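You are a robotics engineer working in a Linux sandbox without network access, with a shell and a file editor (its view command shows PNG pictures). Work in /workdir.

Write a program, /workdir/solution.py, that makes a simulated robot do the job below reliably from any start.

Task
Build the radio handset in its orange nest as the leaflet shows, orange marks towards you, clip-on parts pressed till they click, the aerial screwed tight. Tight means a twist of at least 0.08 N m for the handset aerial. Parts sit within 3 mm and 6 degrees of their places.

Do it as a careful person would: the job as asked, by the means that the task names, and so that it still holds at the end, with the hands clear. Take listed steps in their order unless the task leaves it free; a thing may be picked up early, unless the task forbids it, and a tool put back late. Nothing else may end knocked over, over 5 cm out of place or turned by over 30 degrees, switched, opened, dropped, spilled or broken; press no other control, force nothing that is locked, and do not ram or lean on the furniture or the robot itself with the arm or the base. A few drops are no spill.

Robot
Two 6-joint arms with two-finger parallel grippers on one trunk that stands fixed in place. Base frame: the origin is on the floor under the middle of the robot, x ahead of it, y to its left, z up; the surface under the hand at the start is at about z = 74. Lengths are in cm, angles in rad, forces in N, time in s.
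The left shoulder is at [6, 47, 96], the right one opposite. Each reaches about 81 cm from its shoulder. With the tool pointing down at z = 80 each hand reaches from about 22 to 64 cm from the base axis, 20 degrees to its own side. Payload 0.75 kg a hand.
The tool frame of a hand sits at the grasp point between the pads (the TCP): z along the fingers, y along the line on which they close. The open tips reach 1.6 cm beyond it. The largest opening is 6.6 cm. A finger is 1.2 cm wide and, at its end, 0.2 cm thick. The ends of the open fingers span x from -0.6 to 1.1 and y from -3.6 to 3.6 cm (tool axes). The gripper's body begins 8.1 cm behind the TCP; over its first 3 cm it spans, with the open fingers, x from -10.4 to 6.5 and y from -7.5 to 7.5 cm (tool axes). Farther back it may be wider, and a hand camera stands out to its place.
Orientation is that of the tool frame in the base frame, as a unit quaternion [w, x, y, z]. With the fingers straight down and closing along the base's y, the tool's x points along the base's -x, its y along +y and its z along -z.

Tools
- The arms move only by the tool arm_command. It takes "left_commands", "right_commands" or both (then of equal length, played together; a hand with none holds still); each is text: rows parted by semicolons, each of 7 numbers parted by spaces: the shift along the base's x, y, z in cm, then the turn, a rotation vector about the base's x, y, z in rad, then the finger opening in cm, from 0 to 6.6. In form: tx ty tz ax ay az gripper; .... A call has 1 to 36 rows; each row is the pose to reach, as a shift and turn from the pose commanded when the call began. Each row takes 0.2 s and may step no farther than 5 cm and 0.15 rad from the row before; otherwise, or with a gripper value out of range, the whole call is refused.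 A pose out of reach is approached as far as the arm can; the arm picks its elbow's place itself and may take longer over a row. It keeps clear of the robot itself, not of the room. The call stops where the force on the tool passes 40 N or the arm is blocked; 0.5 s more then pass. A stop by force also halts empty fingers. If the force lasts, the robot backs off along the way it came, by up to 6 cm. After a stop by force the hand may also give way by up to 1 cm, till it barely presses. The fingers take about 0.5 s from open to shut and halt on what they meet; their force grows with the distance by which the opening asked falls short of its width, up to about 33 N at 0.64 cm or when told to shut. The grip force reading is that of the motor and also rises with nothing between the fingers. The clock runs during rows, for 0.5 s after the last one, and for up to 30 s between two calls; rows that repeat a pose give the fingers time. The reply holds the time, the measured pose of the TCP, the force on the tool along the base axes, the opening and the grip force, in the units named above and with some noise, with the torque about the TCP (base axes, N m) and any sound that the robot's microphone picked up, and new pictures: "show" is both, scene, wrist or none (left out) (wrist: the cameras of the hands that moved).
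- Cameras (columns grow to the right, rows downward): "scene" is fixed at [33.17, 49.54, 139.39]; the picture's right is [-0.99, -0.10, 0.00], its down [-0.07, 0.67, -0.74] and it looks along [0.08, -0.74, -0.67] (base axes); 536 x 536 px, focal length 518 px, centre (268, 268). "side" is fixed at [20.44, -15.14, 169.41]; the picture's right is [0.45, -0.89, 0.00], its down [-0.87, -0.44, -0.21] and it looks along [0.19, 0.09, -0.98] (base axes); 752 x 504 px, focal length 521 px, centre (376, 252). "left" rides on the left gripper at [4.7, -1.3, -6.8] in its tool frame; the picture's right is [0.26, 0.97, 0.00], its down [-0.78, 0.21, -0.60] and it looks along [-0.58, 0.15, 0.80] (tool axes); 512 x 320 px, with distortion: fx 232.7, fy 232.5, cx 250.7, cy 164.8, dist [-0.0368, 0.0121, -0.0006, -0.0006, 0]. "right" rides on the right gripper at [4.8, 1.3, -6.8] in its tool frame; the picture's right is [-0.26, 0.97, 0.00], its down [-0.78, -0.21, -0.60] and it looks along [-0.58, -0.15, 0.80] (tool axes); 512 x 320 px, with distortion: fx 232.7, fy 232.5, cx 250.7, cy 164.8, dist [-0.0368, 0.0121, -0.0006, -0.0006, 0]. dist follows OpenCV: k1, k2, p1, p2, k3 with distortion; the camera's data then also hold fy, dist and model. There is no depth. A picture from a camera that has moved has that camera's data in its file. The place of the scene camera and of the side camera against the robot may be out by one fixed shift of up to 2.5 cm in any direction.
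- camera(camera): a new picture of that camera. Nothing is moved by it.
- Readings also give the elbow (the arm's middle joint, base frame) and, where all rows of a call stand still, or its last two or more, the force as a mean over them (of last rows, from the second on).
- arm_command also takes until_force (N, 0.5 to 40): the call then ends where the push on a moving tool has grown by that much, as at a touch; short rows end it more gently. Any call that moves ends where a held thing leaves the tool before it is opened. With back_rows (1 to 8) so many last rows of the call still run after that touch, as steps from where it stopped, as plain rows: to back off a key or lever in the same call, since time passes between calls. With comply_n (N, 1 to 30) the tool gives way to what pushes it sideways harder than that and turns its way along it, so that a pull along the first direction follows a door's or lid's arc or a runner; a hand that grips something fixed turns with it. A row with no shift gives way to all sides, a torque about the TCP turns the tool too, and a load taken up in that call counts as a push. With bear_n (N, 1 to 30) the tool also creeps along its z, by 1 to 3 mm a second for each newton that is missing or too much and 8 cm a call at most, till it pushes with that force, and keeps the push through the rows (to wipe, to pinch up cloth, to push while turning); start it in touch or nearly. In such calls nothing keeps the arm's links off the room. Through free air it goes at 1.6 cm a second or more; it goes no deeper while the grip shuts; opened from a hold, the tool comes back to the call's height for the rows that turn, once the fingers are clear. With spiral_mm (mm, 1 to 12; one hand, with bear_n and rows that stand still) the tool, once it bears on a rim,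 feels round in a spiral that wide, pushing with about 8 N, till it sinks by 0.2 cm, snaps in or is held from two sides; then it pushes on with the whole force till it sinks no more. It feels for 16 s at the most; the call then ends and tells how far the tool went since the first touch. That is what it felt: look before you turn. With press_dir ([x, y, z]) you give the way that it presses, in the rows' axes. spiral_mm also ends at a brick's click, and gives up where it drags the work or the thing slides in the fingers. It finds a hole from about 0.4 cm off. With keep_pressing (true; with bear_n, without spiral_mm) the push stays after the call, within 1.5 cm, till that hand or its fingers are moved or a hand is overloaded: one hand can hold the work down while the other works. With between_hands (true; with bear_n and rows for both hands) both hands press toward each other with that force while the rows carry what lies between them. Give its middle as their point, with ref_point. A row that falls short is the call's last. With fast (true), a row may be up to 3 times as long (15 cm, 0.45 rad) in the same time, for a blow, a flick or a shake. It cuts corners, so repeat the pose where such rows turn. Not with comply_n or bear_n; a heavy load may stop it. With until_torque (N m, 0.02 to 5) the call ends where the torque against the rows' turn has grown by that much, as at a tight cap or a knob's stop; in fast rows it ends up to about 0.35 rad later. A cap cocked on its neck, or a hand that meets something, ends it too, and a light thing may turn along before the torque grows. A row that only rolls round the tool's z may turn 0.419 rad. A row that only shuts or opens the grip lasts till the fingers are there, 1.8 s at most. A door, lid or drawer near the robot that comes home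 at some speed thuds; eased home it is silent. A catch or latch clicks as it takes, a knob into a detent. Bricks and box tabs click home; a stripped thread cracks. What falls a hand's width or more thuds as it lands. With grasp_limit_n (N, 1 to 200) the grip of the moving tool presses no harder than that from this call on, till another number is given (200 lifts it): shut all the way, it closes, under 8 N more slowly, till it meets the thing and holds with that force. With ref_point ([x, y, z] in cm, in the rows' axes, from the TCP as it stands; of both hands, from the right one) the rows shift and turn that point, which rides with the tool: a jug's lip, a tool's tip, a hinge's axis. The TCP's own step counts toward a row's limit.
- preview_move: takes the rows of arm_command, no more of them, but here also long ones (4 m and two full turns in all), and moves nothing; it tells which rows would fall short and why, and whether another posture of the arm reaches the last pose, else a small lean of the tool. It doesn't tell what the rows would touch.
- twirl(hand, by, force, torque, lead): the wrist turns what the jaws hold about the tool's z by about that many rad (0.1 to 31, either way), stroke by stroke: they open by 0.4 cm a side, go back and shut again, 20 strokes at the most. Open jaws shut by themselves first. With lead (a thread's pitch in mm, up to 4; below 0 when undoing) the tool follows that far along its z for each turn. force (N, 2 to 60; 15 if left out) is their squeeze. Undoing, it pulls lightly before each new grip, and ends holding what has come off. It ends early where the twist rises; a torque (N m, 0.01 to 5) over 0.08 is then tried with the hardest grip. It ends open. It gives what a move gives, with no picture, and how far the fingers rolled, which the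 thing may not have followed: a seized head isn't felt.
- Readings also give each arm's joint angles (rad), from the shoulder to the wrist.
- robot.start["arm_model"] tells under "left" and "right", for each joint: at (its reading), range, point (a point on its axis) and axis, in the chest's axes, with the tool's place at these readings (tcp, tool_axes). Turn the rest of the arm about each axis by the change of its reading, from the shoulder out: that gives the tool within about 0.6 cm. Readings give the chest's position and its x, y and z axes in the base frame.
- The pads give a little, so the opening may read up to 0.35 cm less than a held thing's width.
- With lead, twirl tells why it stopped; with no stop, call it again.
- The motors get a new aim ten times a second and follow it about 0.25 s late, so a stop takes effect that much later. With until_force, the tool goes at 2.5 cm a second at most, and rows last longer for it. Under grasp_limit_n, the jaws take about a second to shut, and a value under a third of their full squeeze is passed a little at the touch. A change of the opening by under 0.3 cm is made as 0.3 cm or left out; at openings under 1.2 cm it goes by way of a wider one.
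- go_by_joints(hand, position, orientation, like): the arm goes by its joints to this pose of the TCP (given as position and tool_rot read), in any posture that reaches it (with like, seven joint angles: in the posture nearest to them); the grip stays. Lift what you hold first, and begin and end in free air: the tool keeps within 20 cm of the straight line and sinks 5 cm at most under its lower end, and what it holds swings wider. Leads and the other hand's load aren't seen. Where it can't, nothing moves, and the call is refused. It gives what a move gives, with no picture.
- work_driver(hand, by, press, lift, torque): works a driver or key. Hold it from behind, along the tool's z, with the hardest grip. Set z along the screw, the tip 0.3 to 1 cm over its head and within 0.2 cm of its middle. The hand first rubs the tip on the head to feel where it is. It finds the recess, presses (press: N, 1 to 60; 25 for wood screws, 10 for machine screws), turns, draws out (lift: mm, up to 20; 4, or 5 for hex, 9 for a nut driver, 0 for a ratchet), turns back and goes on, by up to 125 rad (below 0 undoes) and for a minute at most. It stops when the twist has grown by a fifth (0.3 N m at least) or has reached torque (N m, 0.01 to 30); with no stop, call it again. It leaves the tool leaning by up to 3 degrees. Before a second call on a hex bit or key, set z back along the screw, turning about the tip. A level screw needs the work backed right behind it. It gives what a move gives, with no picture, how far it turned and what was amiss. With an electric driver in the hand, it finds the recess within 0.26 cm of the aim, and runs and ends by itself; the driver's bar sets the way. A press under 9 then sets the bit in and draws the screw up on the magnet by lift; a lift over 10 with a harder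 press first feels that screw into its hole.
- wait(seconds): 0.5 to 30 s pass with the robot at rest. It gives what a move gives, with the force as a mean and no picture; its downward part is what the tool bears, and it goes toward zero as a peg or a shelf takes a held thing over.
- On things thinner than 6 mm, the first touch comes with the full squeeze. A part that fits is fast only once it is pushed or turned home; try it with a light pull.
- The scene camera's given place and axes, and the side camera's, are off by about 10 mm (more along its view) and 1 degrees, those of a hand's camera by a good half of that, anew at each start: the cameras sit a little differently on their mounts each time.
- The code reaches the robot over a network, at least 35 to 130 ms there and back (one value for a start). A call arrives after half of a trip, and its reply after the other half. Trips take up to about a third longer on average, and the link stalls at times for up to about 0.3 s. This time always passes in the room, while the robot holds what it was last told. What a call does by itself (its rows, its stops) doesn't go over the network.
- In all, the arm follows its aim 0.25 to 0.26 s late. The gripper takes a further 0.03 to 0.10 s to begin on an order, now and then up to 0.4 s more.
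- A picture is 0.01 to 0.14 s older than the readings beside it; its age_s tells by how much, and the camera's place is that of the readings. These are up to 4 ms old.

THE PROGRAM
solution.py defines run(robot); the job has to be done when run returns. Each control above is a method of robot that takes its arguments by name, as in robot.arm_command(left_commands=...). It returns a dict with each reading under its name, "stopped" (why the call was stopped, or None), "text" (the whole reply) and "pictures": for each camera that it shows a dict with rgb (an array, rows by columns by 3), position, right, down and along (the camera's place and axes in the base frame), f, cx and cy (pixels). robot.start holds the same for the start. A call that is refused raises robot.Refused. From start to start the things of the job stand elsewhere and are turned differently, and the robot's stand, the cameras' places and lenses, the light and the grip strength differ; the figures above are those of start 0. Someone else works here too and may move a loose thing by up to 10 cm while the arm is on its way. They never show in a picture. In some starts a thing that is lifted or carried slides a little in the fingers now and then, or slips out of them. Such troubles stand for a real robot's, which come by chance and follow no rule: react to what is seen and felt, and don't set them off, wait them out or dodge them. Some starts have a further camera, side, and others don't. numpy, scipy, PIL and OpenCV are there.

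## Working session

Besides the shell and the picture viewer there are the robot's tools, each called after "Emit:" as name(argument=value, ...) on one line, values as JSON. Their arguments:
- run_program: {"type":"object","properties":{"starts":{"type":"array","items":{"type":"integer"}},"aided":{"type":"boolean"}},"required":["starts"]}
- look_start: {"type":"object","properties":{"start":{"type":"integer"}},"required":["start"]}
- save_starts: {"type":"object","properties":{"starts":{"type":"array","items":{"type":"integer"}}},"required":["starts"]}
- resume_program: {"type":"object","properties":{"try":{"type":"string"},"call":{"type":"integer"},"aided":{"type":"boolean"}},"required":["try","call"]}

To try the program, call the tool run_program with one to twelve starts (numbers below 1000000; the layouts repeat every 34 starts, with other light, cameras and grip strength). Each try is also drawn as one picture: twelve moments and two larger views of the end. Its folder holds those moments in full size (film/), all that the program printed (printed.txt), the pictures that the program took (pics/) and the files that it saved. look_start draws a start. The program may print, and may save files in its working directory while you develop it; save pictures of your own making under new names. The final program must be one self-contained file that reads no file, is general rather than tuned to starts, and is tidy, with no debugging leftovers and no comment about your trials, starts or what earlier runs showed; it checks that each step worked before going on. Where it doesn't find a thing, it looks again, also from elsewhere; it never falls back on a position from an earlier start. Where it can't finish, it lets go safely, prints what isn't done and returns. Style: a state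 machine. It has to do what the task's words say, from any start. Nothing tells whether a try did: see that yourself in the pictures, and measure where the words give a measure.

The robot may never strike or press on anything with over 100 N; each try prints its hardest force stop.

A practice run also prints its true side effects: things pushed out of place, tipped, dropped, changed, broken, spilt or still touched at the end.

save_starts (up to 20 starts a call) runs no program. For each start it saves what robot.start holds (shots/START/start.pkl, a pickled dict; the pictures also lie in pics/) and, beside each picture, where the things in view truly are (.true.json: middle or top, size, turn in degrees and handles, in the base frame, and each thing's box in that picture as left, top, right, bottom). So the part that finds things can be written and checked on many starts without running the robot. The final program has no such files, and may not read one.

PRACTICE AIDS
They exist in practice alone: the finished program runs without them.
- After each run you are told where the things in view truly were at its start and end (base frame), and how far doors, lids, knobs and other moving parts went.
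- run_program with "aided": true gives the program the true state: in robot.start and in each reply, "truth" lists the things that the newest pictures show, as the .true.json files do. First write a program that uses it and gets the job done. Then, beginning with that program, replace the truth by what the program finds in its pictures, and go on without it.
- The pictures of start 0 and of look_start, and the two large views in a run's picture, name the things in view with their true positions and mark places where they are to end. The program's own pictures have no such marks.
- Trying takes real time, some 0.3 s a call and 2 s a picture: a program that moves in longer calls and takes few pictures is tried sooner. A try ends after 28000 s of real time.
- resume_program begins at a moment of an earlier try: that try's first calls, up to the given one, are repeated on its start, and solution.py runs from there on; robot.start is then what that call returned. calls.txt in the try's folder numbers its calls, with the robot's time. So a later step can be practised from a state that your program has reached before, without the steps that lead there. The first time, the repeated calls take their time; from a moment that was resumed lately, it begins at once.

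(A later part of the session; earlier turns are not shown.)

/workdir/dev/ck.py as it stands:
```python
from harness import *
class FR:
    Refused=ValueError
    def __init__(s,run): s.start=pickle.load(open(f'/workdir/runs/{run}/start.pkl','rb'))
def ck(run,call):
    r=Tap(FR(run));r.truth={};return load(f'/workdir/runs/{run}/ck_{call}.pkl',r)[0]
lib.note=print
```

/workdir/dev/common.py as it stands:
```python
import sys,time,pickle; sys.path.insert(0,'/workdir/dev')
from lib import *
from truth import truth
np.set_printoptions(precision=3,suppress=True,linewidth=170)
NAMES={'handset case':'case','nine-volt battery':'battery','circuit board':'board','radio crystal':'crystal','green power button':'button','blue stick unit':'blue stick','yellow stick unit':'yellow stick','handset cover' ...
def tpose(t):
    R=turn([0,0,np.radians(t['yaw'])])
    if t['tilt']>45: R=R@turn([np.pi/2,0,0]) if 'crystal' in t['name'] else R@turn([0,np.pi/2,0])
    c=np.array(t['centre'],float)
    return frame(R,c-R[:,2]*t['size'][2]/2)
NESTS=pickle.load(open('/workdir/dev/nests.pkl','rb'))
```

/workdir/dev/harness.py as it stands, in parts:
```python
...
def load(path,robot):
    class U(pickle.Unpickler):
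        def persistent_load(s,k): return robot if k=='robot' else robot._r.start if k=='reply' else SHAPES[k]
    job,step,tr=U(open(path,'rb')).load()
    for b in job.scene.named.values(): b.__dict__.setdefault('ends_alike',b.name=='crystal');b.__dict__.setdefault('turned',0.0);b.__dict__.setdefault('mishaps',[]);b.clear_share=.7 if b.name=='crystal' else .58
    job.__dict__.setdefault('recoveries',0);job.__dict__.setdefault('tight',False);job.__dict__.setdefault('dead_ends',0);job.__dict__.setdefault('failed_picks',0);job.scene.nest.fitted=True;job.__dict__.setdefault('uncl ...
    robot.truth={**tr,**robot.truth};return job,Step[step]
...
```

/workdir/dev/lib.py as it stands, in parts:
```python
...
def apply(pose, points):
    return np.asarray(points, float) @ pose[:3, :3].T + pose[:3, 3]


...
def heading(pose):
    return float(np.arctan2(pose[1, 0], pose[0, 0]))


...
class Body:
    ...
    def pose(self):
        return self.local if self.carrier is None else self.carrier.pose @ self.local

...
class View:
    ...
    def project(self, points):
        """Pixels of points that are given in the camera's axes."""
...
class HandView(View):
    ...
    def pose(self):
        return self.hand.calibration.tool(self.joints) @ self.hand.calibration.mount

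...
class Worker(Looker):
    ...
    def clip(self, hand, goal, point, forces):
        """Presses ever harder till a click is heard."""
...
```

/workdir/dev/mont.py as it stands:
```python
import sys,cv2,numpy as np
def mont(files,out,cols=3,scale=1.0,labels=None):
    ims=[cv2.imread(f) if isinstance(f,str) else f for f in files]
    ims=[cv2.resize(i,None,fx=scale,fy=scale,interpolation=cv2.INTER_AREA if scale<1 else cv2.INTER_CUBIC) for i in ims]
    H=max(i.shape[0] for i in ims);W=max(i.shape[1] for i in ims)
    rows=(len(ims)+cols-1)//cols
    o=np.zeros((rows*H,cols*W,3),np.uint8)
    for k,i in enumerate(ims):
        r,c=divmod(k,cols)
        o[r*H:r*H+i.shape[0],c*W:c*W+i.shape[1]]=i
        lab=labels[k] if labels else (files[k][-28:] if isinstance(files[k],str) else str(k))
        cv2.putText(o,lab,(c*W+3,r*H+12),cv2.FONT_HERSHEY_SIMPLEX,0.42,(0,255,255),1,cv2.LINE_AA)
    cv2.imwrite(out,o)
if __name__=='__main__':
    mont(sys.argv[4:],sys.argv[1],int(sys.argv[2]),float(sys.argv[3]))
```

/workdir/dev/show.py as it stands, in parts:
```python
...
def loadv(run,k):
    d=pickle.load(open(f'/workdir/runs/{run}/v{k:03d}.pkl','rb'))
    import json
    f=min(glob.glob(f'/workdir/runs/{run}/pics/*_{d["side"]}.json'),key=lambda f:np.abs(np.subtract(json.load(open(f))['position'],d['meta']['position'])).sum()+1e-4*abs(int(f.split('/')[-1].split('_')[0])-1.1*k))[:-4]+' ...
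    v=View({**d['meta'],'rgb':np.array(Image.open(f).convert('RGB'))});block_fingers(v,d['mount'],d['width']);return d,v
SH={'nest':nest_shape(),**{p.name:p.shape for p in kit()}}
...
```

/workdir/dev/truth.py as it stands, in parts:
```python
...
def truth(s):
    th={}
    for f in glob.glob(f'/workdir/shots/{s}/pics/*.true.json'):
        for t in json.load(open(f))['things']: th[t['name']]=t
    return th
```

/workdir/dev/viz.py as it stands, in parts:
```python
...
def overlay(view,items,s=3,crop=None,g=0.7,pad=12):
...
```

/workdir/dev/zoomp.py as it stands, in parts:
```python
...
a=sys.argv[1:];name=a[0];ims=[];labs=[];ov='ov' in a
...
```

```bash
cd /workdir; sed -n '/== LOCATE crystal/,/== LOCATE button/p' runs/040_start112/notes.txt | grep -v "\[v" | grep -v "^   see" | cut -c1-130 | awk '/peck/{n++; if(n>3 && n%4) next} {print}' | head -120
```

```text
== LOCATE crystal call 108 t 438 cpu 189
   inspect crystal 0.74 0.73 0.73 [ 0.01  1.61 -0.   -0.68  0.19  0.61]
   inspect crystal 0.73 0.75 0.75 [ 0.    1.61 -0.   -0.63  0.16  0.81]
== PLAN crystal call 111 t 456 cpu 195
   plan crystal [('right', 2.3, -15), ('right', 8.1, 45)]
== PICK crystal call 111 t 456 cpu 201
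   miss [ 0.01 -0.1  -0.07]
   width 1.19 of 1.3 miss [-0.07 -0.11 -0.1 ] 30.6
== LAY crystal call 116 t 478 cpu 204
   miss [-0.01  0.14 -0.05]
== PLAN crystal call 121 t 489 cpu 205
   plan crystal [('right', 8.4, 45)]
== PICK crystal call 121 t 489 cpu 205
   miss [-0.03 -0.03 -0.08]
   width 1.19 of 1.3 miss [-0.02  0.02 -0.02] 31.2
== INSERT crystal call 128 t 505 cpu 208
   vantage [0.  0.  0.2]
   peck [0. 0.] [0.2  0.25 0.71] [0.13 0.16 0.44] [ 0.  -1.5 10.6] False 1.19
   peck [0. 0.] [ 0.14 -0.16  0.44] [ 0.09 -0.12  0.35] [2.9 2.9 7.1] False 1.19
   peck [0. 0.] [-0.13  0.08  0.45] [-0.1   0.14  0.44] [3.1 2.9 8.4] False 1.19
   peck [0. 0.] [0.03 0.13 0.61] [0.01 0.12 0.44] [4.5 6.8 7.6] False 1.19
   press 16 [-0.01 -0.1   0.  ] [ 1.4  1.6 15. ] False
   press 22 [-0.01 -0.11 -0.05] [-2.4 -4.8 23.2] False
   press 28 [-0.   -0.12 -0.08] [-4.8 -8.4 30.2] False
   press 33 [ 0.01 -0.11 -0.09] [-2.8 -5.6 35.6] False
== TURN_OVER crystal call 145 t 540 cpu 211
   miss [ 0.21  0.02 -0.06]
== PLAN crystal call 151 t 554 cpu 214
   plan crystal [('right', 7.7, 45)]
== PICK crystal call 151 t 554 cpu 214
   miss [-0.05  0.1  -0.05]
   width 0.0 of 1.3 miss [0.02 0.2  0.07] 23.6
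>> Setback in PICK: the fingers did not close on the crystal
== RECOVER crystal call 158 t 571 cpu 218
== LOCATE crystal call 158 t 571 cpu 218
   inspect crystal 0.01 0.56 0.56 [-0.02 -0.18  0.   -0.89  0.02 -2.  ]
   inspect crystal 0.16 0.68 0.58 [ 0.   -1.74 -0.01 -0.26 -0.29 -1.26]
== PLAN crystal call 160 t 582 cpu 224
   plan crystal [('right', 1.2, 0), ('right', 8.2, 45)]
== PICK crystal call 160 t 582 cpu 227
   miss [0.08 0.07 0.06]
   width 1.19 of 1.3 miss [0.11 0.2  0.03] 30.7
== LAY crystal call 165 t 597 cpu 230
   miss [ 0.05 -0.1  -0.19]
== PLAN crystal call 170 t 607 cpu 233
   plan crystal [('right', 8.1, 45)]
== PICK crystal call 170 t 607 cpu 233
   miss [ 0.04  0.06 -0.03]
   width 1.19 of 1.3 miss [ 0.06  0.17 -0.08] 31.0
== INSERT crystal call 175 t 619 cpu 237
   vantage [0.  0.  0.2]
   press 16 [ 0.04  0.05 -0.02] [ 1.4  0.  15.2] False
   press 22 [ 0.05  0.05 -0.05] [ 1.8  2.  21.8] False
   press 28 [ 0.09  0.03 -0.06] [ 0.1 -0.6 30.2] False
   press 33 [ 0.1   0.05 -0.08] [ 6.8  8.5 33.8] False
   peck [-0.02 -0.02] [0.19 0.08 0.39] [0.11 0.06 0.01] [2.  2.3 8.3] False 1.19
   press 16 [ 0.14  0.07 -0.04] [ 3.9  4.8 16. ] False
   press 22 [ 0.13  0.1  -0.03] [-1.5 -2.9 23.9] False
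   press 28 [ 0.14  0.1  -0.04] [ 4.   5.2 29. ] False
   press 33 [ 0.16  0.1  -0.07] [-0.8 -1.1 35. ] False
   press 16 [-0.11 -0.01  0.01] [-2.2 -3.  16.6] False
   press 22 [-0.09 -0.01  0.01] [ 2.5  3.6 22.3] False
   press 28 [-0.08 -0.01  0.01] [ 3.5  5.5 29.3] False
   press 33 [-0.07  0.01 -0.01] [ 3.7  7.1 35.7] False
   press 16 [-0.11 -0.1   0.03] [-2.7 -4.2 16.5] False
   press 22 [-0.09 -0.1  -0.01] [ 1.5  3.1 23.1] False
   press 28 [-0.09 -0.11 -0.03] [ 2.9  3.6 30.5] False
   press 33 [-0.08 -0.12 -0.04] [ 2.1  3.8 34.9] False
   press 16 [-0.02 -0.07  0.02] [-3.5 -6.  17.2] False
   press 22 [ 0.   -0.07 -0.01] [ 2.3  5.1 23.3] False
   press 28 [ 0.01 -0.07 -0.02] [-2.1 -3.3 30.6] False
   press 33 [ 0.03 -0.07 -0.02] [ 2.9  5.3 34.7] False
   peck [ 0.02 -0.02] [-0.01  0.03  0.25] [-0.47  0.14 -0.34] [-1.8 -1.9  8.6] False 1.19
   press 16 [-0.46  0.13 -0.36] [ 0.7  1.6 16.9] False
== TURN_OVER crystal call 209 t 676 cpu 240
   miss [0.24 0.14 0.07]
== PLAN crystal call 215 t 691 cpu 244
   plan crystal [('right', 8.3, -60)]
== PICK crystal call 215 t 691 cpu 244
>> Setback in PICK: the crystal is not where it was
== RECOVER crystal call 216 t 696 cpu 245
== LOCATE crystal call 216 t 696 cpu 245
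   inspect crystal 0.26 0.65 0.65 [ 0.01  1.56  0.01 -0.65 -0.15 -0.51]
   inspect crystal 0.8 0.69 0.69 [ 0.01  1.58  0.01 -0.54 -0.09 -0.43]
== PLAN crystal call 218 t 704 cpu 249
   plan crystal [('right', 10.7, 45)]
== PICK crystal call 218 t 704 cpu 249
   miss [ 0.1  -0.04 -0.07]
   width 1.19 of 1.3 miss [ 0.16 -0.05 -0.1 ] 30.7
== INSERT crystal call 223 t 720 cpu 252
   vantage [0.  0.  0.2]
   press 16 [-0.05  0.02  0.09] [-1.3 -0.5 17. ] False
   press 22 [-0.05  0.02  0.09] [-1.9 -3.4 22.8] False
   press 28 [-0.05  0.    0.08] [-1.7 -3.8 30.9] False
   press 33 [-0.02  0.01  0.08] [ 3.7  7.  35.4] False
   peck [0.02 0.  ] [ 0.03 -0.01  0.46] [0.05 0.   0.41] [-0.6 -0.6 11.2] False 1.19
   press 16 [-0.13 -0.03  0.12] [-2.2 -3.7 16.1] False
   press 22 [-0.13 -0.03  0.12] [-0.4 -2.1 23.5] False
   press 28 [-0.12 -0.05  0.11] [-2.4 -4.5 29.9] False
   press 33 [-0.09 -0.03  0.08] [ 5.   7.1 34.8] False
   vantage [0.  0.  0.2]
   peck [0. 0.] [0.29 0.12 0.53] [0.3  0.14 0.51] [ 1.6  2.9 10. ] False 1.19
   press 16 [-0.01  0.05  0.12] [ 0.9  0.7 15.3] False
   press 22 [-0.01  0.04  0.1 ] [-2.8 -3.2 23.1] False
   press 28 [-0.    0.03  0.1 ] [-2.5 -4.2 30.8] False
   press 33 [0.02 0.03 0.08] [ 2.1  5.2 35.3] False
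   press 16 [-0.07 -0.01  0.11] [-2.1 -3.5 15.2] False
   press 22 [-0.06 -0.02  0.1 ] [-1.6 -3.  22.9] False
   press 28 [-0.05 -0.03  0.09] [-0.4 -2.4 29.2] False
   press 33 [-0.03 -0.05  0.1 ] [ 0.3  1.3 34.8] False
   press 16 [-0.05 -0.02  0.12] [-0.1  0.8 16.9] False
   press 22 [-0.04 -0.03  0.1 ] [-2.8 -5.3 24.2] False
   press 28 [-0.04 -0.05  0.1 ] [ 2.5  3.3 30.4] False
   press 33 [-0.04 -0.06  0.09] [-4.2 -6.9 35.7] False
   peck [ 0.06 -0.02] [ 0.14 -0.01  0.55] [0.15 0.   0.54] [-2.7 -4.8  9.6] False 1.19
   press 16 [-0.07 -0.03  0.14] [ 2.2  2.2 15.9] False
   press 22 [-0.06 -0.05  0.13] [ 2.6  3.  22.6] False
   press 28 [-0.05 -0.06  0.11] [ 2.6  2.3 28. ] False
   press 33 [-0.04 -0.05  0.1 ] [ 9.  13.7 33.1] False
   press 16 [-0.08  0.09  0.12] [-2.9 -3.4 17.1] False
```

```bash
cd /workdir; cat > dev/tt.py <<'P'
# tt.py RUN part [from to] : truth of a part at each checkpoint
import sys,glob,re,pickle
from ck import *
run,name=sys.argv[1:3];a,b=map(int,sys.argv[3:5]) if len(sys.argv)>3 else (0,9999);last=None
for f in sorted(glob.glob(f'/workdir/runs/{run}/ck_*.pkl'),key=lambda f:int(re.findall(r'ck_(\d+)',f)[0])):
    c=int(re.findall(r'ck_(\d+)',f)[0])
    if not a<=c<=b: continue
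    job=ck(run,c);t=job.robot.truth.get(name);p=job.scene.named[name]
    class U(pickle.Unpickler):
        def persistent_load(s,k): return None
    step=U(open(f,'rb')).load()[1]
    if t: print(c,step,t['centre'],t['yaw'],t['tilt'],'| belief',p.known and (p.middle-t['centre']).round(2),p.known and p.pose[:3,2].round(2),p.known and round(np.degrees(heading(p.pose))),'alike' if p.ends_alike else '')
P
cd dev; OPENBLAS_NUM_THREADS=1 python3 tt.py 040_start112 crystal 108 345; grep -n -A12 "^# 21[2-4] " ../runs/040_start87/replies.txt | grep -E "^[0-9]+.#|left_|right_(pos|wrist|width)|heard" | grep -v left_ | cut -c1-150
```

```text
108 LOCATE [38.0, -21.7, 74.4] 50.0 90 | belief [ 0.21 -0.08  0.15] [ 0.75 -0.66 -0.  ] 48 alike
111 PICK [38.0, -21.7, 74.4] 50.0 90 | belief [ 0.24 -0.04  0.08] [ 0.76 -0.65 -0.  ] 49 alike
116 LAY [37.9, -21.7, 75.9] 50.0 90 | belief [ 0.13 -0.09  0.01] [-0.76  0.65 -0.01] -131 alike
121 PICK [36.9, -3.7, 74.4] 60.0 90 | belief [ 0.3  -0.14  0.15] [-0.84  0.54 -0.  ] -123 alike
128 INSERT [36.9, -3.7, 75.9] 58.0 90 | belief [0.16 0.04 0.09] [ 0.86 -0.51  0.  ] 59 alike
145 TURN_OVER [52.7, -3.1, 77.7] -91.0 180 | belief [ 0.28  0.02 -0.  ] [-0.01  0.01 -1.  ] -91 alike
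151 PICK [37.0, -3.9, 74.4] -120.0 90 | belief [-0.66  0.57  0.24] [-0.87  0.5  -0.  ] -120 
158 LOCATE [38.9, -3.8, 74.4] -130.0 90 | belief [-2.04  0.14  0.3 ] [-0.87  0.49 -0.  ] -120 
160 PICK [38.9, -3.8, 74.4] -130.0 90 | belief [ 0.23 -0.01  0.18] [-0.78  0.63 -0.  ] -129 
165 LAY [39.2, -3.4, 75.9] -129.0 90 | belief [ 0.25 -0.02  0.1 ] [-0.78  0.63 -0.01] 51 
170 PICK [36.7, -3.8, 74.4] -91.0 90 | belief [0.25 0.02 0.18] [-1.  0. -0.] 90 
175 INSERT [36.9, -3.7, 75.7] -90.0 90 | belief [1.3  0.03 0.19] [-1. -0.  0.] 90 
209 TURN_OVER [52.4, -2.9, 78.4] 89.0 1 | belief [ 0.14  0.05 -0.96] [ 0.02 -0.01  1.  ] -90 
215 PICK [37.9, -4.3, 74.4] 60.0 90 | belief [-0.72  0.69  0.2 ] [-0.87  0.5  -0.  ] -120 
216 LOCATE [37.9, -4.3, 74.4] 60.0 90 | belief [-0.73  0.69  0.2 ] [-0.86  0.5  -0.  ] -120 
218 PICK [37.9, -4.3, 74.4] 60.0 90 | belief [0.19 0.14 0.24] [-0.87  0.5   0.  ] -120 
223 INSERT [38.0, -4.3, 75.7] 60.0 90 | belief [0.15 0.12 0.19] [-0.88  0.48  0.  ] 61 
303 RECOVER [52.8, -3.0, 77.7] -91.0 179 | belief [0.15 0.01 0.2 ] [ 0.01 -0.01  1.  ] -90 
309 LOCATE [35.7, -13.2, 74.4] 30.0 90 | belief [0.24 0.13 0.19] [-0.49  0.87  0.  ] 30 
311 PICK [35.7, -13.2, 74.4] 30.0 90 | belief [ 0.25 -0.03  0.08] [-0.49  0.87  0.  ] 29 
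316 INSERT [35.6, -13.4, 75.8] 27.0 89 | belief [ 0.31  0.   -0.04] [-0.48  0.88 -0.  ] 29 
325 TURN_OVER [52.7, -3.1, 77.7] -91.0 180 | belief [ 0.38  0.07 -0.14] [ 0.01 -0.02  1.  ] -91 
331 PICK [42.8, 2.0, 74.4] -180.0 90 | belief [0.29 0.1  0.07] [-0.  1.  0.] -180 
337 INSERT [42.8, 2.0, 75.7] -179.0 90 | belief [0.24 0.12 0.03] [-0.    1.    0.01] -180 
341 RELEASE [52.8, -3.0, 77.7] 89.0 1 | belief [ 0.15  0.12 -0.09] [0.01 0.01 1.  ] 90 
344 LOCATE [52.8, -3.0, 77.7] 89.0 0 | belief [0.2  0.09 0.03] [0. 0. 1.] 90 
4067:# 212 arm_command {} 
4077-right_position: [46.81, 1.19, 78.63]
4079-right_wrist_force: [-7.1, -8.1, 3.9]
4087:# 213 arm_command {'grasp_limit_n': 200.0} 
4098-right_position: [46.84, 1.19, 78.7]
4108:# 214 arm_command {'show': 'wrist'} 
4118-right_position: [46.71, 1.17, 81.1]
4120-right_wrist_force: [3.3, 3.4, -5.6]
```

```bash
cd /workdir; cat src/60_scene.py; cat dev/show.py; sed -n '/== TURN_OVER crystal call 145/,/== PLAN crystal call 151/p;/== PICK crystal call 170/,/peck/p;/== TURN_OVER crystal call 209/,/== PLAN crystal call 215/p' runs/040_start112/notes.txt | cut -c1-170
```

```text
# ---------------------------------------------------------------- keeping track of things

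TABLE = 74.0


def spreads(pose, axes, turns, shifts, about=(0, 0, 0)):
    return np.linalg.inv(firmness(pose, axes, turns, shifts, about))


def silhouette(view, shape, pose):
    return cv2.convexHull(np.round(view.project(apply(pose, shape.hull))).astype(np.int32))


def pixel_doubt(view, shape, pose, cov):
    """By how many pixels the shape's corners may be out."""
    corners = shape.hull[::1 + len(shape.hull) // 8]
    seen = apply(pose, corners)
    moves = [view.project(apply(nudge(pose, 0.01 * step), corners)) - view.project(seen) for step in np.linalg.cholesky(cov).T]
    return 100 * np.sqrt(np.square(moves).sum(axis=(0, 2)).mean() / 2)


class Scene:
    """The nest and the parts, as the hands' cameras have shown them."""

    def __init__(self, belief):
        self.belief = belief
        self.nest, self.parts = Body('nest', nest_shape(), 2, (UPRIGHT,)), kit()
        self.nest.fitted = True
        self.named = {body.name: body for body in (self.nest, *self.parts)}

    @property
    def level(self):
        return self.nest.pose[2, 3] if self.nest.known else TABLE

    def others(self, view, body):
        return [other for other in self.named.values()
                if other is not body and other.known and other.carrier in (None, self.nest, view.hand)]

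    def screens(self, view, body, pose):
        """The things that may hide some of a body at this pose in the camera's axes."""
        x, y, w, h = cv2.boundingRect(silhouette(view, body.shape, pose))
        found = []
        for other in self.others(view, body):
            place = view.sees(other)
            a, b, c, d = cv2.boundingRect(silhouette(view, other.shape, place))
            if apply(place, other.shape.hull)[:, 2].min() > 0.5 and a < x + w and x < a + c and b < y + h and y < b + d:
                found.append((other.shape, place))
        return found

    def fit_near(self, view, body, pose, cov, screens):
        """The best match near a pose that is known this well."""
        firm, doubt = np.linalg.inv(cov), pixel_doubt(view, body.shape, pose, cov)
        starts = [pose]
        if doubt > 1.5:
            centre = apply(pose, body.shape.centre)
            along = centre @ pose[:3, :3]
            scale = np.sqrt(along @ cov[3:, 3:] @ along) / (centre @ centre)
            vague = scale * np.ptp(silhouette(view, body.shape, pose), axis=0).max() > 3
            starts += [slide_search(view, body.shape, shift(*(k * scale * centre)) @ pose, 3 * doubt + 2, screens)[1]
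                       for k in ((-1.4, 0, 1.4) if vague else (0,))]
        reaches = (10, 7, 5, 3, 2, 1.5, 1.5)[np.searchsorted([-8, -5, -1.5], -doubt):]
        return max((refine(view, body.shape, start, pose, firm, screens, reaches) for start in starts), key=lambda m: m.count)

    def match(self, view, body):
        """The best match where a body is thought to be; None if too little of it shows."""
        pose = view.sees(body)
        if apply(pose, body.shape.centre)[2] < 3:
            return None
        screens = self.screens(view, body, pose)
        if len(visible_edges(view, body.shape, pose, screens).index) < 16:
            return None
        return self.fit_near(view, body, pose, self.belief.spread(view, body), screens)

    def loosen(self, view, body, amount):
        """Allows for the body to have moved: in the fingers, on the table or, if it is fixed, as the arm's play makes it seem."""
        if body.carrier is view.hand:
            view.hand.may_have_slid(amount)
        elif body.fitted:
            self.belief.loosen(view.hand.calibration, np.diag(np.r_[[0] * 12, amount * Calibration.PLAY, [0] * 6] ** 2))
        else:
            self.belief.loosen(body, amount ** 2 * spreads(body.pose, np.eye(3), (0.002, 0.002, 0.04), (0.13, 0.13, 0.02), body.shape.centre))

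    def match_freely(self, view, body, match):
        """A clearly better match that is found by doubting what is known, or else this one."""
        known = self.belief.cov.copy()
        self.loosen(view, body, 3.0)
        freer = self.match(view, body)
        if freer.share > max(body.clear_share + 0.04, match.share + 0.15) and freer.count > 18:
            return freer
        self.belief.cov = known
        return match

    def take_in(self, view, only=None):
        """Learns from all that is near in a view, the fixed and the clearest first; gives the share of each thing's edges that showed."""
        near = [body for body in ([only] if only else self.others(view, None))
                if np.ptp(body.shape.hull, axis=0).max() > 0.065 * np.linalg.norm(body.middle - view.pose[:3, 3])]
        for body in near:
            if body.carrier is self.nest and not body.fitted:
                self.loosen(view, body, 0.2)
        matches = {body: match for body in near if (match := self.match(view, body))}
        order = sorted(matches, key=lambda body: -(1 + 2 * body.fitted) * matches[body].count * matches[body].share ** 2)
        anchored = False
        for body in order:
            match = matches[body] if body is order[0] or body.carrier is view.hand else self.match(view, body)
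            if match and match.share < body.clear_share and not (body.fitted and anchored):
                match = self.match_freely(view, body, match)
            if not match:
                continue
            matches[body] = match
            if match.share > (0.4 if body.carrier is view.hand else body.clear_share):
                self.belief.absorb(view, body, match)
                anchored |= body.fitted
            elif match.share > 0.4 and not body.fitted:
                body.correct(gap(view.sees(body), match.pose))
        return {body: matches[body].share for body in order}

    def put(self, part, carrier, pose, cov):
        part.carrier, part.local = carrier, inverse(carrier.pose) @ pose
        self.belief.reset(part, cov)

    def lay(self, part, pose, place=0.3, yaw=0.08):
        """The part rests on the table at about this pose."""
        up = pose[2, :3]
        rotation = aligning(pose[:3, :3] @ (np.sign(up) * (np.abs(up) == np.abs(up).max())), Z) @ pose[:3, :3]
        pose = part.resting(rotation, apply(pose, part.shape.centre) * [1, 1, 0] + self.level * Z)
        self.put(part, self.nest, pose, spreads(pose, np.eye(3), (0.005, 0.005, yaw), (place, place, 0.05), part.shape.centre))

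    def lose(self, part):
        if part.known:
            part.last_seen = part.middle
        part.carrier = part.local = None
        part.fitted = part.sure = part.doubted = part.caught = False
        part.ends_alike, part.turned = part.name == 'crystal', 0.0

    def seat_of(self, part):
        """Where the part belongs, by where its host is."""
        host = self.named[part.host]
        if host is self.nest or not host.fitted:
            return self.nest.pose @ part.seat
        level = host.nearest(host.local, np.eye(4))
        return self.nest.pose @ shift(*(level[:3, 3] - host.seat[:3, 3])) @ spun(part.seat, heading(level), host.seat[:3, 3])

    @property
    def deck(self):
        """The height of the handset's top face over the table."""
        tops = (('cover', COVER_TOP), ('board', BOARD_TOP), ('case', CASE_FLOOR))
        return next((self.named[name].seat[2, 3] + top for name, top in tops if self.named[name].fitted), NEST_TOP)

    @property
    def exposed(self):
        """The fitted parts that show from above."""
        lid = max((k for k, part in enumerate(self.parts) if part.fitted and part.name in ('board', 'cover')), default=0)
        return [part for k, part in enumerate(self.parts) if part.fitted and (k >= lid or part.name == 'button')]

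    def offset(self, part):
        """By how much the part is turned and shifted from its seat."""
        return gap(part.nearest(self.seat_of(part), part.pose), part.pose)

    def relief(self, without=(), fitted=()):
        """All things but some and those in a hand, with some taken to be at their seats already."""
        lying = [body for body in self.named.values() if body.known and body.carrier in (None, self.nest)]
        things = [(body.shape, self.seat_of(body) if body in fitted else body.pose) for body in lying if body not in without]
        places = [(part.middle if part.known else part.last_seen, part) for part in self.parts]
        return Relief(self.nest.pose[:3, 3], things, [(place, np.ptp(part.shape.hull, axis=0)[:2].max() / 2 + 2)
                                                      for place, part in places if place is not None])
from common import *
import viz,glob
from PIL import Image
from mont import mont
def loadv(run,k):
    d=pickle.load(open(f'/workdir/runs/{run}/v{k:03d}.pkl','rb'))
    import json
    f=min(glob.glob(f'/workdir/runs/{run}/pics/*_{d["side"]}.json'),key=lambda f:np.abs(np.subtract(json.load(open(f))['position'],d['meta']['position'])).sum()+1e-4*abs(int(f.split('/')[-1].split('_')[0])-1.1*k))[:-4]+'png'
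    v=View({**d['meta'],'rgb':np.array(Image.open(f).convert('RGB'))});block_fingers(v,d['mount'],d['width']);return d,v
SH={'nest':nest_shape(),**{p.name:p.shape for p in kit()}}
def draw(d,v,s=2,key='post',crop=None):
    it=[(SH[n],P,[(SH[m],Q) for m,Q in d[key].items() if m!=n and apply(Q,SH[m].hull)[:,2].min()>.5]) for n,P in d[key].items() if d['merits'].get(n) is not None]
    return viz.overlay(v,it,s,crop)
if __name__=='__main__':
    a=sys.argv[1:];raw='raw' in a;zoom='zoom' in a;ks=[int(x) for x in a[1:] if x.isdigit()];ims=[]
    for k in ks:
        d,v=loadv(a[0],k);s=3 if zoom else 1.5 if len(ks)<=4 else 1
        crop=(150,50,360,230) if zoom else None
        im=viz.overlay(v,[],s,crop) if raw else draw(d,v,s,'prior' if 'prior' in a else 'post',crop=crop);ims.append(im)
    mont(ims,'/workdir/tmp/a.png',2 if len(ks)<=4 else 3,labels=[str(k) for k in ks])
== TURN_OVER crystal call 145 t 540 cpu 211
   [v146]
   see nest:0.82 board:0.71 case:0.71 cover:0.75 button:0.76 | [0. 0. 0. 0. 0. 0.]
   [v147]
   see lens:0.98 blue cap:0.88 | [0. 0. 0. 0. 0. 0.]
   miss [ 0.21  0.02 -0.06]
   [v151]
   see blue cap:0.97 lens:0.94 crystal:0.71 | [ 0.    0.01  0.   -0.11  0.06  0.98]
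== PLAN crystal call 151 t 554 cpu 214
== PICK crystal call 170 t 607 cpu 233
   [v171]
   see nest:0.84 case:0.79 board:0.66 aerial:0.87 yellow stick:0.76 blue stick:0.85 blue cap:0.95 cover:0.82 lens:0.91 yellow cap:0.91 battery:0.51 crystal:0.75 | [ 0.   
   miss [ 0.04  0.06 -0.03]
   width 1.19 of 1.3 miss [ 0.06  0.17 -0.08] 31.0
   [v175]
   see nest:0.81 case:0.69 cover:0.88 yellow stick:0.76 blue cap:0.96 yellow cap:0.96 board:0.52 aerial:0.70 battery:0.53 | [0. 0. 0. 0. 0. 0.]
== INSERT crystal call 175 t 619 cpu 237
   vantage [0.  0.  0.2]
   [v176]
   see nest:0.81 board:0.66 case:0.78 button:0.76 cover:0.79 | [0. 0. 0. 0. 0. 0.]
   peck [0. 0.] [0.07 0.01 0.24] [0.03 0.06 0.  ] [3.7 3.8 7.7] False 1.19
== TURN_OVER crystal call 209 t 676 cpu 240
   [v210]
   see nest:0.83 board:0.60 case:0.81 cover:0.79 button:0.77 | [0. 0. 0. 0. 0. 0.]
   [v211]
   see lens:0.97 blue cap:0.87 | [0. 0. 0. 0. 0. 0.]
   miss [0.24 0.14 0.07]
   [v215]
   see blue cap:0.97 lens:0.94 crystal:0.87 | [ 0.   -0.   -0.   -0.16  0.02  0.08]
== PLAN crystal call 215 t 691 cpu 244
```

```bash
cd /workdir; grep -A1 "\[v171\]" runs/040_start112/notes.txt | tail -1 | sed 's/.*|//'; cd dev; cat zoomp.py | head -30; cat > zp.py <<'P'
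# zp.py RUN part calls... : zoomed crops about a part: raw, prior (left), post (right)
from show import *
run,name=sys.argv[1:3];ims=[];lab=[]
for k in map(int,sys.argv[3:]):
    d,v=loadv(run,k);c=v.project(apply(d['post'][name],SH[name].centre)[None])[0].astype(int)
    r=int(max(24,232*np.ptp(SH[name].hull,axis=0).max()/d['post'][name][2,3]*1.1));s=300/(2*r)
    x0,y0=np.clip(c[0]-r,0,512-2*r),np.clip(c[1]-r,0,max(0,320-2*r));crop=(x0,y0,x0+2*r,y0+2*r)
    for key in('raw','prior','post'):
        it=[] if key=='raw' else [(SH[name],d[key][name],[])]
        ims.append(viz.overlay(v,it,s,crop));lab.append(f'{k} {key} {d["merits"].get(name,0):.2f}')
mont(ims,'/workdir/tmp/a.png',3,labels=lab)
P
OPENBLAS_NUM_THREADS=1 python3 zp.py 040_start112 crystal 151 171 215
```

```text
 [ 0.    0.   -0.   -0.09 -0.07 -1.13]
# zoomp.py part  run:call run:call ...   crops round a part
from show import *
a=sys.argv[1:];name=a[0];ims=[];labs=[];ov='ov' in a
for x in a[1:]:
    if ':' not in x: continue
    run,ks=x.split(':')
    for k in ks.split(','):
        d,v=loadv(run,int(k));P=d['post'].get(name)
        if P is None: continue
        px=v.project(apply(P,SH[name].hull));c=px.mean(0);r=max(np.ptp(px,axis=0).max()*.85,20)
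        M=np.array([[150/r,0,150-c[0]*150/r],[0,150/r,150-c[1]*150/r]])
        im=cv2.warpAffine(np.clip(v.rgb[...,::-1]*200,0,255).astype(np.uint8),M,(300,300),flags=cv2.INTER_CUBIC)
        if ov:
            e=visible_edges(v,SH[name],P)
            for p in e.pixels@M[:,:2].T+M[:,2]: cv2.circle(im,tuple(int(q) for q in p),1,(255,0,255),-1)
        t=v.project(apply(P,[[*SH[name].centre[:2],SH[name].hull[:,2].max()+.25]]))@M[:,:2].T+M[:,2];cv2.circle(im,tuple(int(q) for q in t[0]),3,(255,0,0),-1)
        ims.append(im);labs.append(run[-2:]+':'+k)
mont(ims,'/workdir/tmp/a.png',min(5,len(ims)),labels=labs)
```

View /workdir/tmp/a.png

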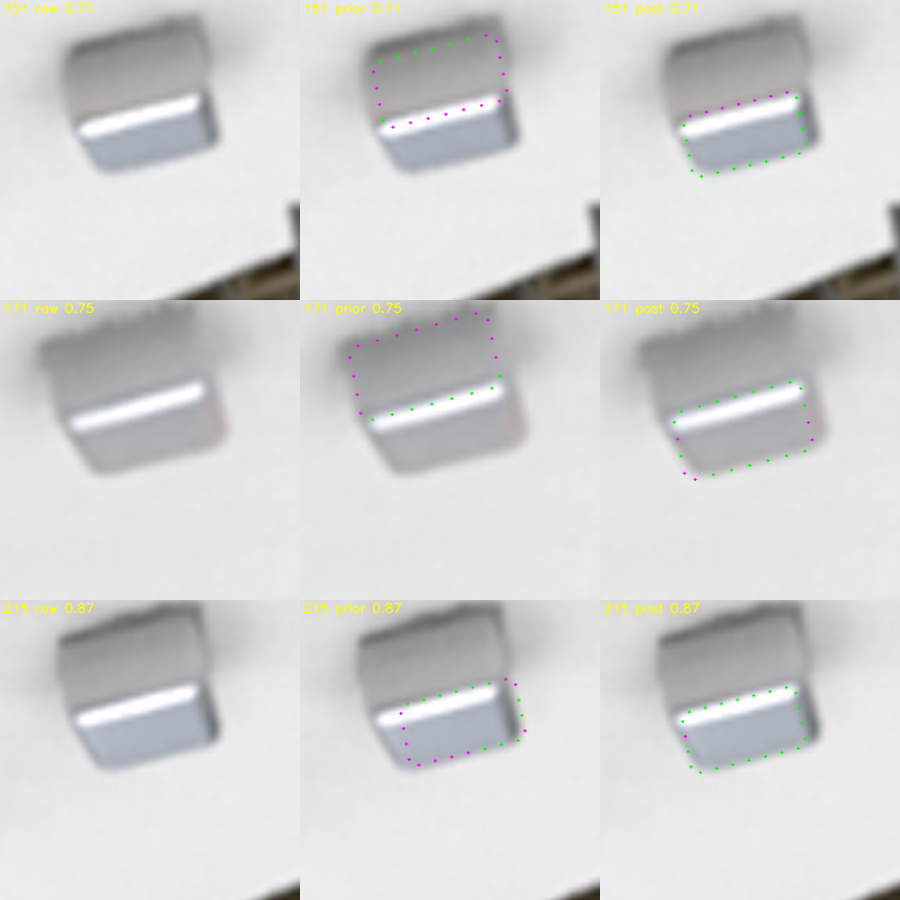

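```bash
cd /workdir; cat src/30_vision.py | sed -n 1,200p
```

```text
# ---------------------------------------------------------------- matching shapes to pictures

# What rises across an outline towards the inside of a thing of each paint, as weights of red, green and blue.
RISES = np.array([(0, 0, 0), (-.33, -.33, -.33), (.33, .33, .33), (1, -.2, -.8), (.55, .45, -1), (-.8, 1, -.2),
                  (-.65, -.35, 1), (1, -.6, -.4), (-.8, .1, 1)], np.float32)
# The middle and half width of the hues from orange to red, in degrees.
HUES = ((21, 11), (47, 12), (140, 35), (220, 25), (354, 13))
FARTHEST = 40


class View:
    """One picture, white-balanced, with its lens."""

    def __init__(self, picture):
        rgb = np.asarray(picture['rgb'], np.float32)
        coarse = cv2.resize(rgb, None, fx=0.125, fy=0.125, interpolation=cv2.INTER_AREA).reshape(-1, 3)
        grey = coarse[np.ptp(coarse, axis=1) < 0.3 * coarse.max(axis=1)]
        grey = grey if len(grey) > 50 else coarse
        bright = grey[grey.sum(axis=1) >= np.percentile(grey.sum(axis=1), 70)]
        self.rgb = rgb / np.maximum(np.median(bright, axis=0), 1).astype(np.float32)
        self.size = np.array(rgb.shape[1::-1])
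        self.focal = np.array([picture['f'], picture.get('fy', picture['f'])], float)
        self.middle = np.array([picture['cx'], picture['cy']], float) - PIXEL_ORIGIN
        self.lens = np.array(picture.get('dist', np.zeros(5)), float)
        self.told = frame(squared_up(np.array([picture[k] for k in ('right', 'down', 'along')], float).T),
                          picture['position'])
        self.blocked = np.zeros(rgb.shape[:2], np.uint8)

    def project(self, points):
        """Pixels of points that are given in the camera's axes."""
        flat = points[..., :2] / np.maximum(points[..., 2:], 0.3)
        x, y = flat[..., 0], flat[..., 1]
        k1, k2, p1, p2 = self.lens[:4]
        r2 = np.minimum(x * x + y * y, 3.0)
        scale = 1 + r2 * (k1 + r2 * k2)
        bent = np.stack([x * scale + 2 * p1 * x * y + p2 * (r2 + 2 * x * x),
                         y * scale + 2 * p2 * x * y + p1 * (r2 + 2 * y * y)], -1)
        return bent * self.focal + self.middle

    def rays(self, pixels):
        matrix = np.array([[self.focal[0], 0, self.middle[0]], [0, self.focal[1], self.middle[1]], [0, 0, 1]])
        flat = cv2.undistortPoints(np.asarray(pixels, float).reshape(-1, 1, 2), matrix, self.lens).reshape(-1, 2)
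        return np.c_[flat, np.ones(len(flat))]

    def on_level(self, pixels, z):
        """Where the rays through these pixels meet the level z."""
        rays = self.rays(pixels) @ self.pose[:3, :3].T
        return self.pose[:3, 3] + rays * ((z - self.pose[2, 3]) / np.minimum(rays[:, 2:], -1e-3))

    def shows(self, pixels, border=3):
        inside = ((pixels >= border) & (pixels <= self.size - 1 - border)).all(axis=-1)
        spots = np.clip(np.round(pixels), 0, self.size - 1).astype(int)
        return inside & (self.blocked[spots[..., 1], spots[..., 0]] == 0)

    def sample(self, pixels, image=None):
        pixels = np.asarray(pixels, np.float32)
        flat = pixels.reshape(len(pixels), -1, 2)
        out = cv2.remap(self.rgb if image is None else image, flat, None, cv2.INTER_LINEAR, borderMode=cv2.BORDER_REPLICATE)
        return out.reshape(pixels.shape[:-1] + out.shape[2:])

    @cached_property
    def paints(self):
        """For each pixel and paint, how well the one suits the other (0 to 1)."""
        soft = cv2.GaussianBlur(self.rgb, (0, 0), 0.8)
        hue, value = cv2.cvtColor(soft, cv2.COLOR_RGB2HSV)[..., 0], soft.max(axis=2)
        vivid = np.clip((np.ptp(soft, axis=2) / (value + 0.1) - 0.17) / 0.18, 0, 1)
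        greys = [np.clip(level / 0.2, 0, 1) * (1 - vivid) for level in (0.62 - value, value - 0.42)]
        tints = [np.clip(1.5 - np.abs((hue - middle + 180) % 360 - 180) / width, 0, 1) * vivid for middle, width in HUES]
        return np.stack([1 - vivid, *greys, *tints], -1)

    @cached_property
    def slopes(self):
        """The gradient against the local brightness, with a border: its products xx, xy, yy, and what it is for each paint."""
        soft = cv2.GaussianBlur(self.rgb, (0, 0), 1.2)
        level = cv2.GaussianBlur(self.rgb.max(axis=2), (0, 0), 3)[..., None] + 0.15
        dx, dy = (cv2.copyMakeBorder(cv2.Sobel(soft, cv2.CV_32F, *d, scale=0.125) / level, *[FARTHEST] * 4, cv2.BORDER_CONSTANT)
                  for d in ((1, 0), (0, 1)))
        third = np.full(3, 1 / 3, np.float32)
        return ((dx * dx) @ third, (dx * dy) @ third, (dy * dy) @ third), (dx @ RISES.T, dy @ RISES.T)

    @cached_property
    def hidden(self):
        return np.pad(self.blocked > 0, FARTHEST, constant_values=True)


@dataclass
class Edges:
    """The edge points of a shape that a view should show."""
    index: np.ndarray
    points: np.ndarray
    pixels: np.ndarray
    normals: np.ndarray
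    paints: np.ndarray
    weights: np.ndarray


@dataclass
class Match:
    """A shape's pose in the camera's axes, the share and number of edge points that agree, and their information."""
    pose: np.ndarray
    share: float = 0.0
    count: float = 0.0
    information: np.ndarray = field(default_factory=lambda: np.zeros((6, 6)))


def visible_edges(view, shape, pose, screens=(), most=700):
    """screens are other (shape, pose) that may stand in front."""
    table, eye = shape.table, inverse(pose)[:3, 3]
    sight = unit(eye - table[:, :3])
    one, other = (sight * table[:, 6:9]).sum(axis=1), (sight * table[:, 9:12]).sum(axis=1)
    crease = table[:, 12]
    outline = ((one > 0) != (other > 0)) & (crease >= 0)
    keep = outline | ((crease > 0) & (one > 0.05) & (other > 0.05)) | ((crease < 0) & (one > -crease))
    keep &= np.abs((sight * table[:, 3:6]).sum(axis=1)) < 0.95
    seen = apply(pose, table[:, :3])
    index = np.flatnonzero(keep & (seen[:, 2] > 2) & view.shows(view.project(seen)))
    index = index[::1 + len(index) // (3 * most)]
    index = index[~shape.hides(eye, table[index, :3] + 0.02 * sight[index])]
    for screen, place in screens:
        back = inverse(place)
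        index = index[~screen.hides(back[:3, 3], apply(back, seen[index]), grow=0.1)]
    index = index[::1 + len(index) // most]
    rows, seen = table[index], seen[index]
    pixels = view.project(seen)
    along = view.project(seen + 0.01 * rows[:, 3:6] @ pose[:3, :3].T) - pixels
    normals = unit(along[:, ::-1] * [1, -1])
    outward = np.where(crease[index, None] < 0, rows[:, 9:12], rows[:, 6:9] + rows[:, 9:12])
    normals *= np.sign(((view.project(seen + 0.01 * outward @ pose[:3, :3].T) - pixels) * normals).sum(axis=1, keepdims=True))
    bounding = outline[index] | (crease[index] < 0)
    return Edges(index, rows[:, :3], pixels, normals, rows[:, 13].astype(int) * bounding,
                 np.where(bounding, 1.0, 0.5 * crease[index]))


def edge_strength(plain, rise, paints):
    """How well a gradient along the outward normal, of this size and this rise of the paint, suits an edge."""
    return np.where(paints[:, None] > 0, np.maximum(0.3 * plain - rise, 0), plain)


def edge_offsets(view, edges, reach):
    """How far along its normal each edge truly lies, and how clear it is (0 to 1)."""
    step = 0.5 if reach < 4 else 1.0
    across = np.arange(-np.ceil(reach / step) * step - 1.5, np.ceil(reach / step) * step + 1.51, step)
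    normals = edges.normals[:, None, None]
    spots = (edges.pixels[:, None, None] + across[None, :, None, None] * normals
             + np.array([-1.5, -0.5, 0.5, 1.5])[None, None, :, None] * normals[..., ::-1] * [1, -1])
    colours = view.sample(spots).mean(axis=2)
    span = int(round(2 / step))
    level = colours.max(axis=2).mean(axis=1)[:, None, None] + 0.15
    slope = (colours[:, span:] - colours[:, :-span]) / level
    strength = edge_strength(np.linalg.norm(slope, axis=2) / np.sqrt(3), (slope @ RISES[edges.paints, :, None])[..., 0], edges.paints)
    before, here, after = strength[:, :-2], strength[:, 1:-1], strength[:, 2:]
    places = across[span // 2 + 1:-span // 2 - 1]
    peaks = np.where((here >= before) & (here > after), here, 0)
    best = (np.sqrt(peaks) * np.exp(-0.5 * (places / reach) ** 2)).argmax(axis=1)
    pick = np.arange(len(best)), best
    bend = np.minimum(before[pick] - 2 * here[pick] + after[pick], -1e-6)
    offsets = places[best] + step * np.clip(0.5 * (before[pick] - after[pick]) / bend, -0.5, 0.5)
    clear = np.clip((peaks[pick] - 0.025) / 0.07, 0, 1)
    return offsets, clear * view.shows(edges.pixels + offsets[:, None] * edges.normals, 2)


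def edge_jacobian(view, edges, pose):
    """How each edge moves along its normal as the pose is nudged."""
    seen = apply(pose, edges.points)
    scaled = edges.normals * view.focal / seen[:, 2:]
    pull = np.c_[scaled, -(scaled * seen[:, :2]).sum(axis=1) / seen[:, 2]] @ pose[:3, :3]
    return np.c_[np.cross(edges.points, pull), pull]


def firmness(pose, axes, turns, shifts, about=(0, 0, 0)):
    """Information that holds a pose within these spreads, along axes (given like the pose), about a point of its own."""
    own = pose[:3, :3].T @ axes
    mix = np.zeros((6, 6))
    mix[:3, :3] = mix[3:, 3:] = own.T
    mix[3:, :3] = own.T @ np.cross(np.eye(3), np.asarray(about, float)).T
    return mix.T @ np.diag(1 / np.square(np.r_[np.broadcast_to(turns, 3), np.broadcast_to(shifts, 3)])) @ mix


def refine(view, shape, pose, prior, firm, screens=(), reaches=(6, 4, 2.5, 1.5, 1.5)):
    """Moves the pose till the shape's edges lie on the picture's, held towards the prior by firm."""
    match = Match(pose)
    for reach in reaches:
        edges = visible_edges(view, shape, pose, screens)
        if len(edges.index) < 8:
            return Match(pose)
        offsets, clear = edge_offsets(view, edges, reach)
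        jacobian = edge_jacobian(view, edges, pose)
        pulled, step = gap(pose, prior), np.zeros(6)
        spread = 0.5 + 0.2 * reach
        for width in (1.5 * reach, reach, max(0.6 * reach, 1.0)):
            left = offsets - jacobian @ step
            weights = clear * edges.weights / (1 + (2 * left / width) ** 2) ** 2 / spread ** 2
            information = jacobian.T @ (jacobian * weights[:, None])
            step = np.linalg.solve(information + firm, jacobian.T @ (weights * offsets) + firm @ pulled)
        pose = nudge(pose, step)
        agree = (edges.weights * clear * np.exp(-0.5 * ((offsets - jacobian @ step) / 0.7) ** 2)).sum()
        match = Match(pose, agree / edges.weights.sum(), agree, information)
    return match
```

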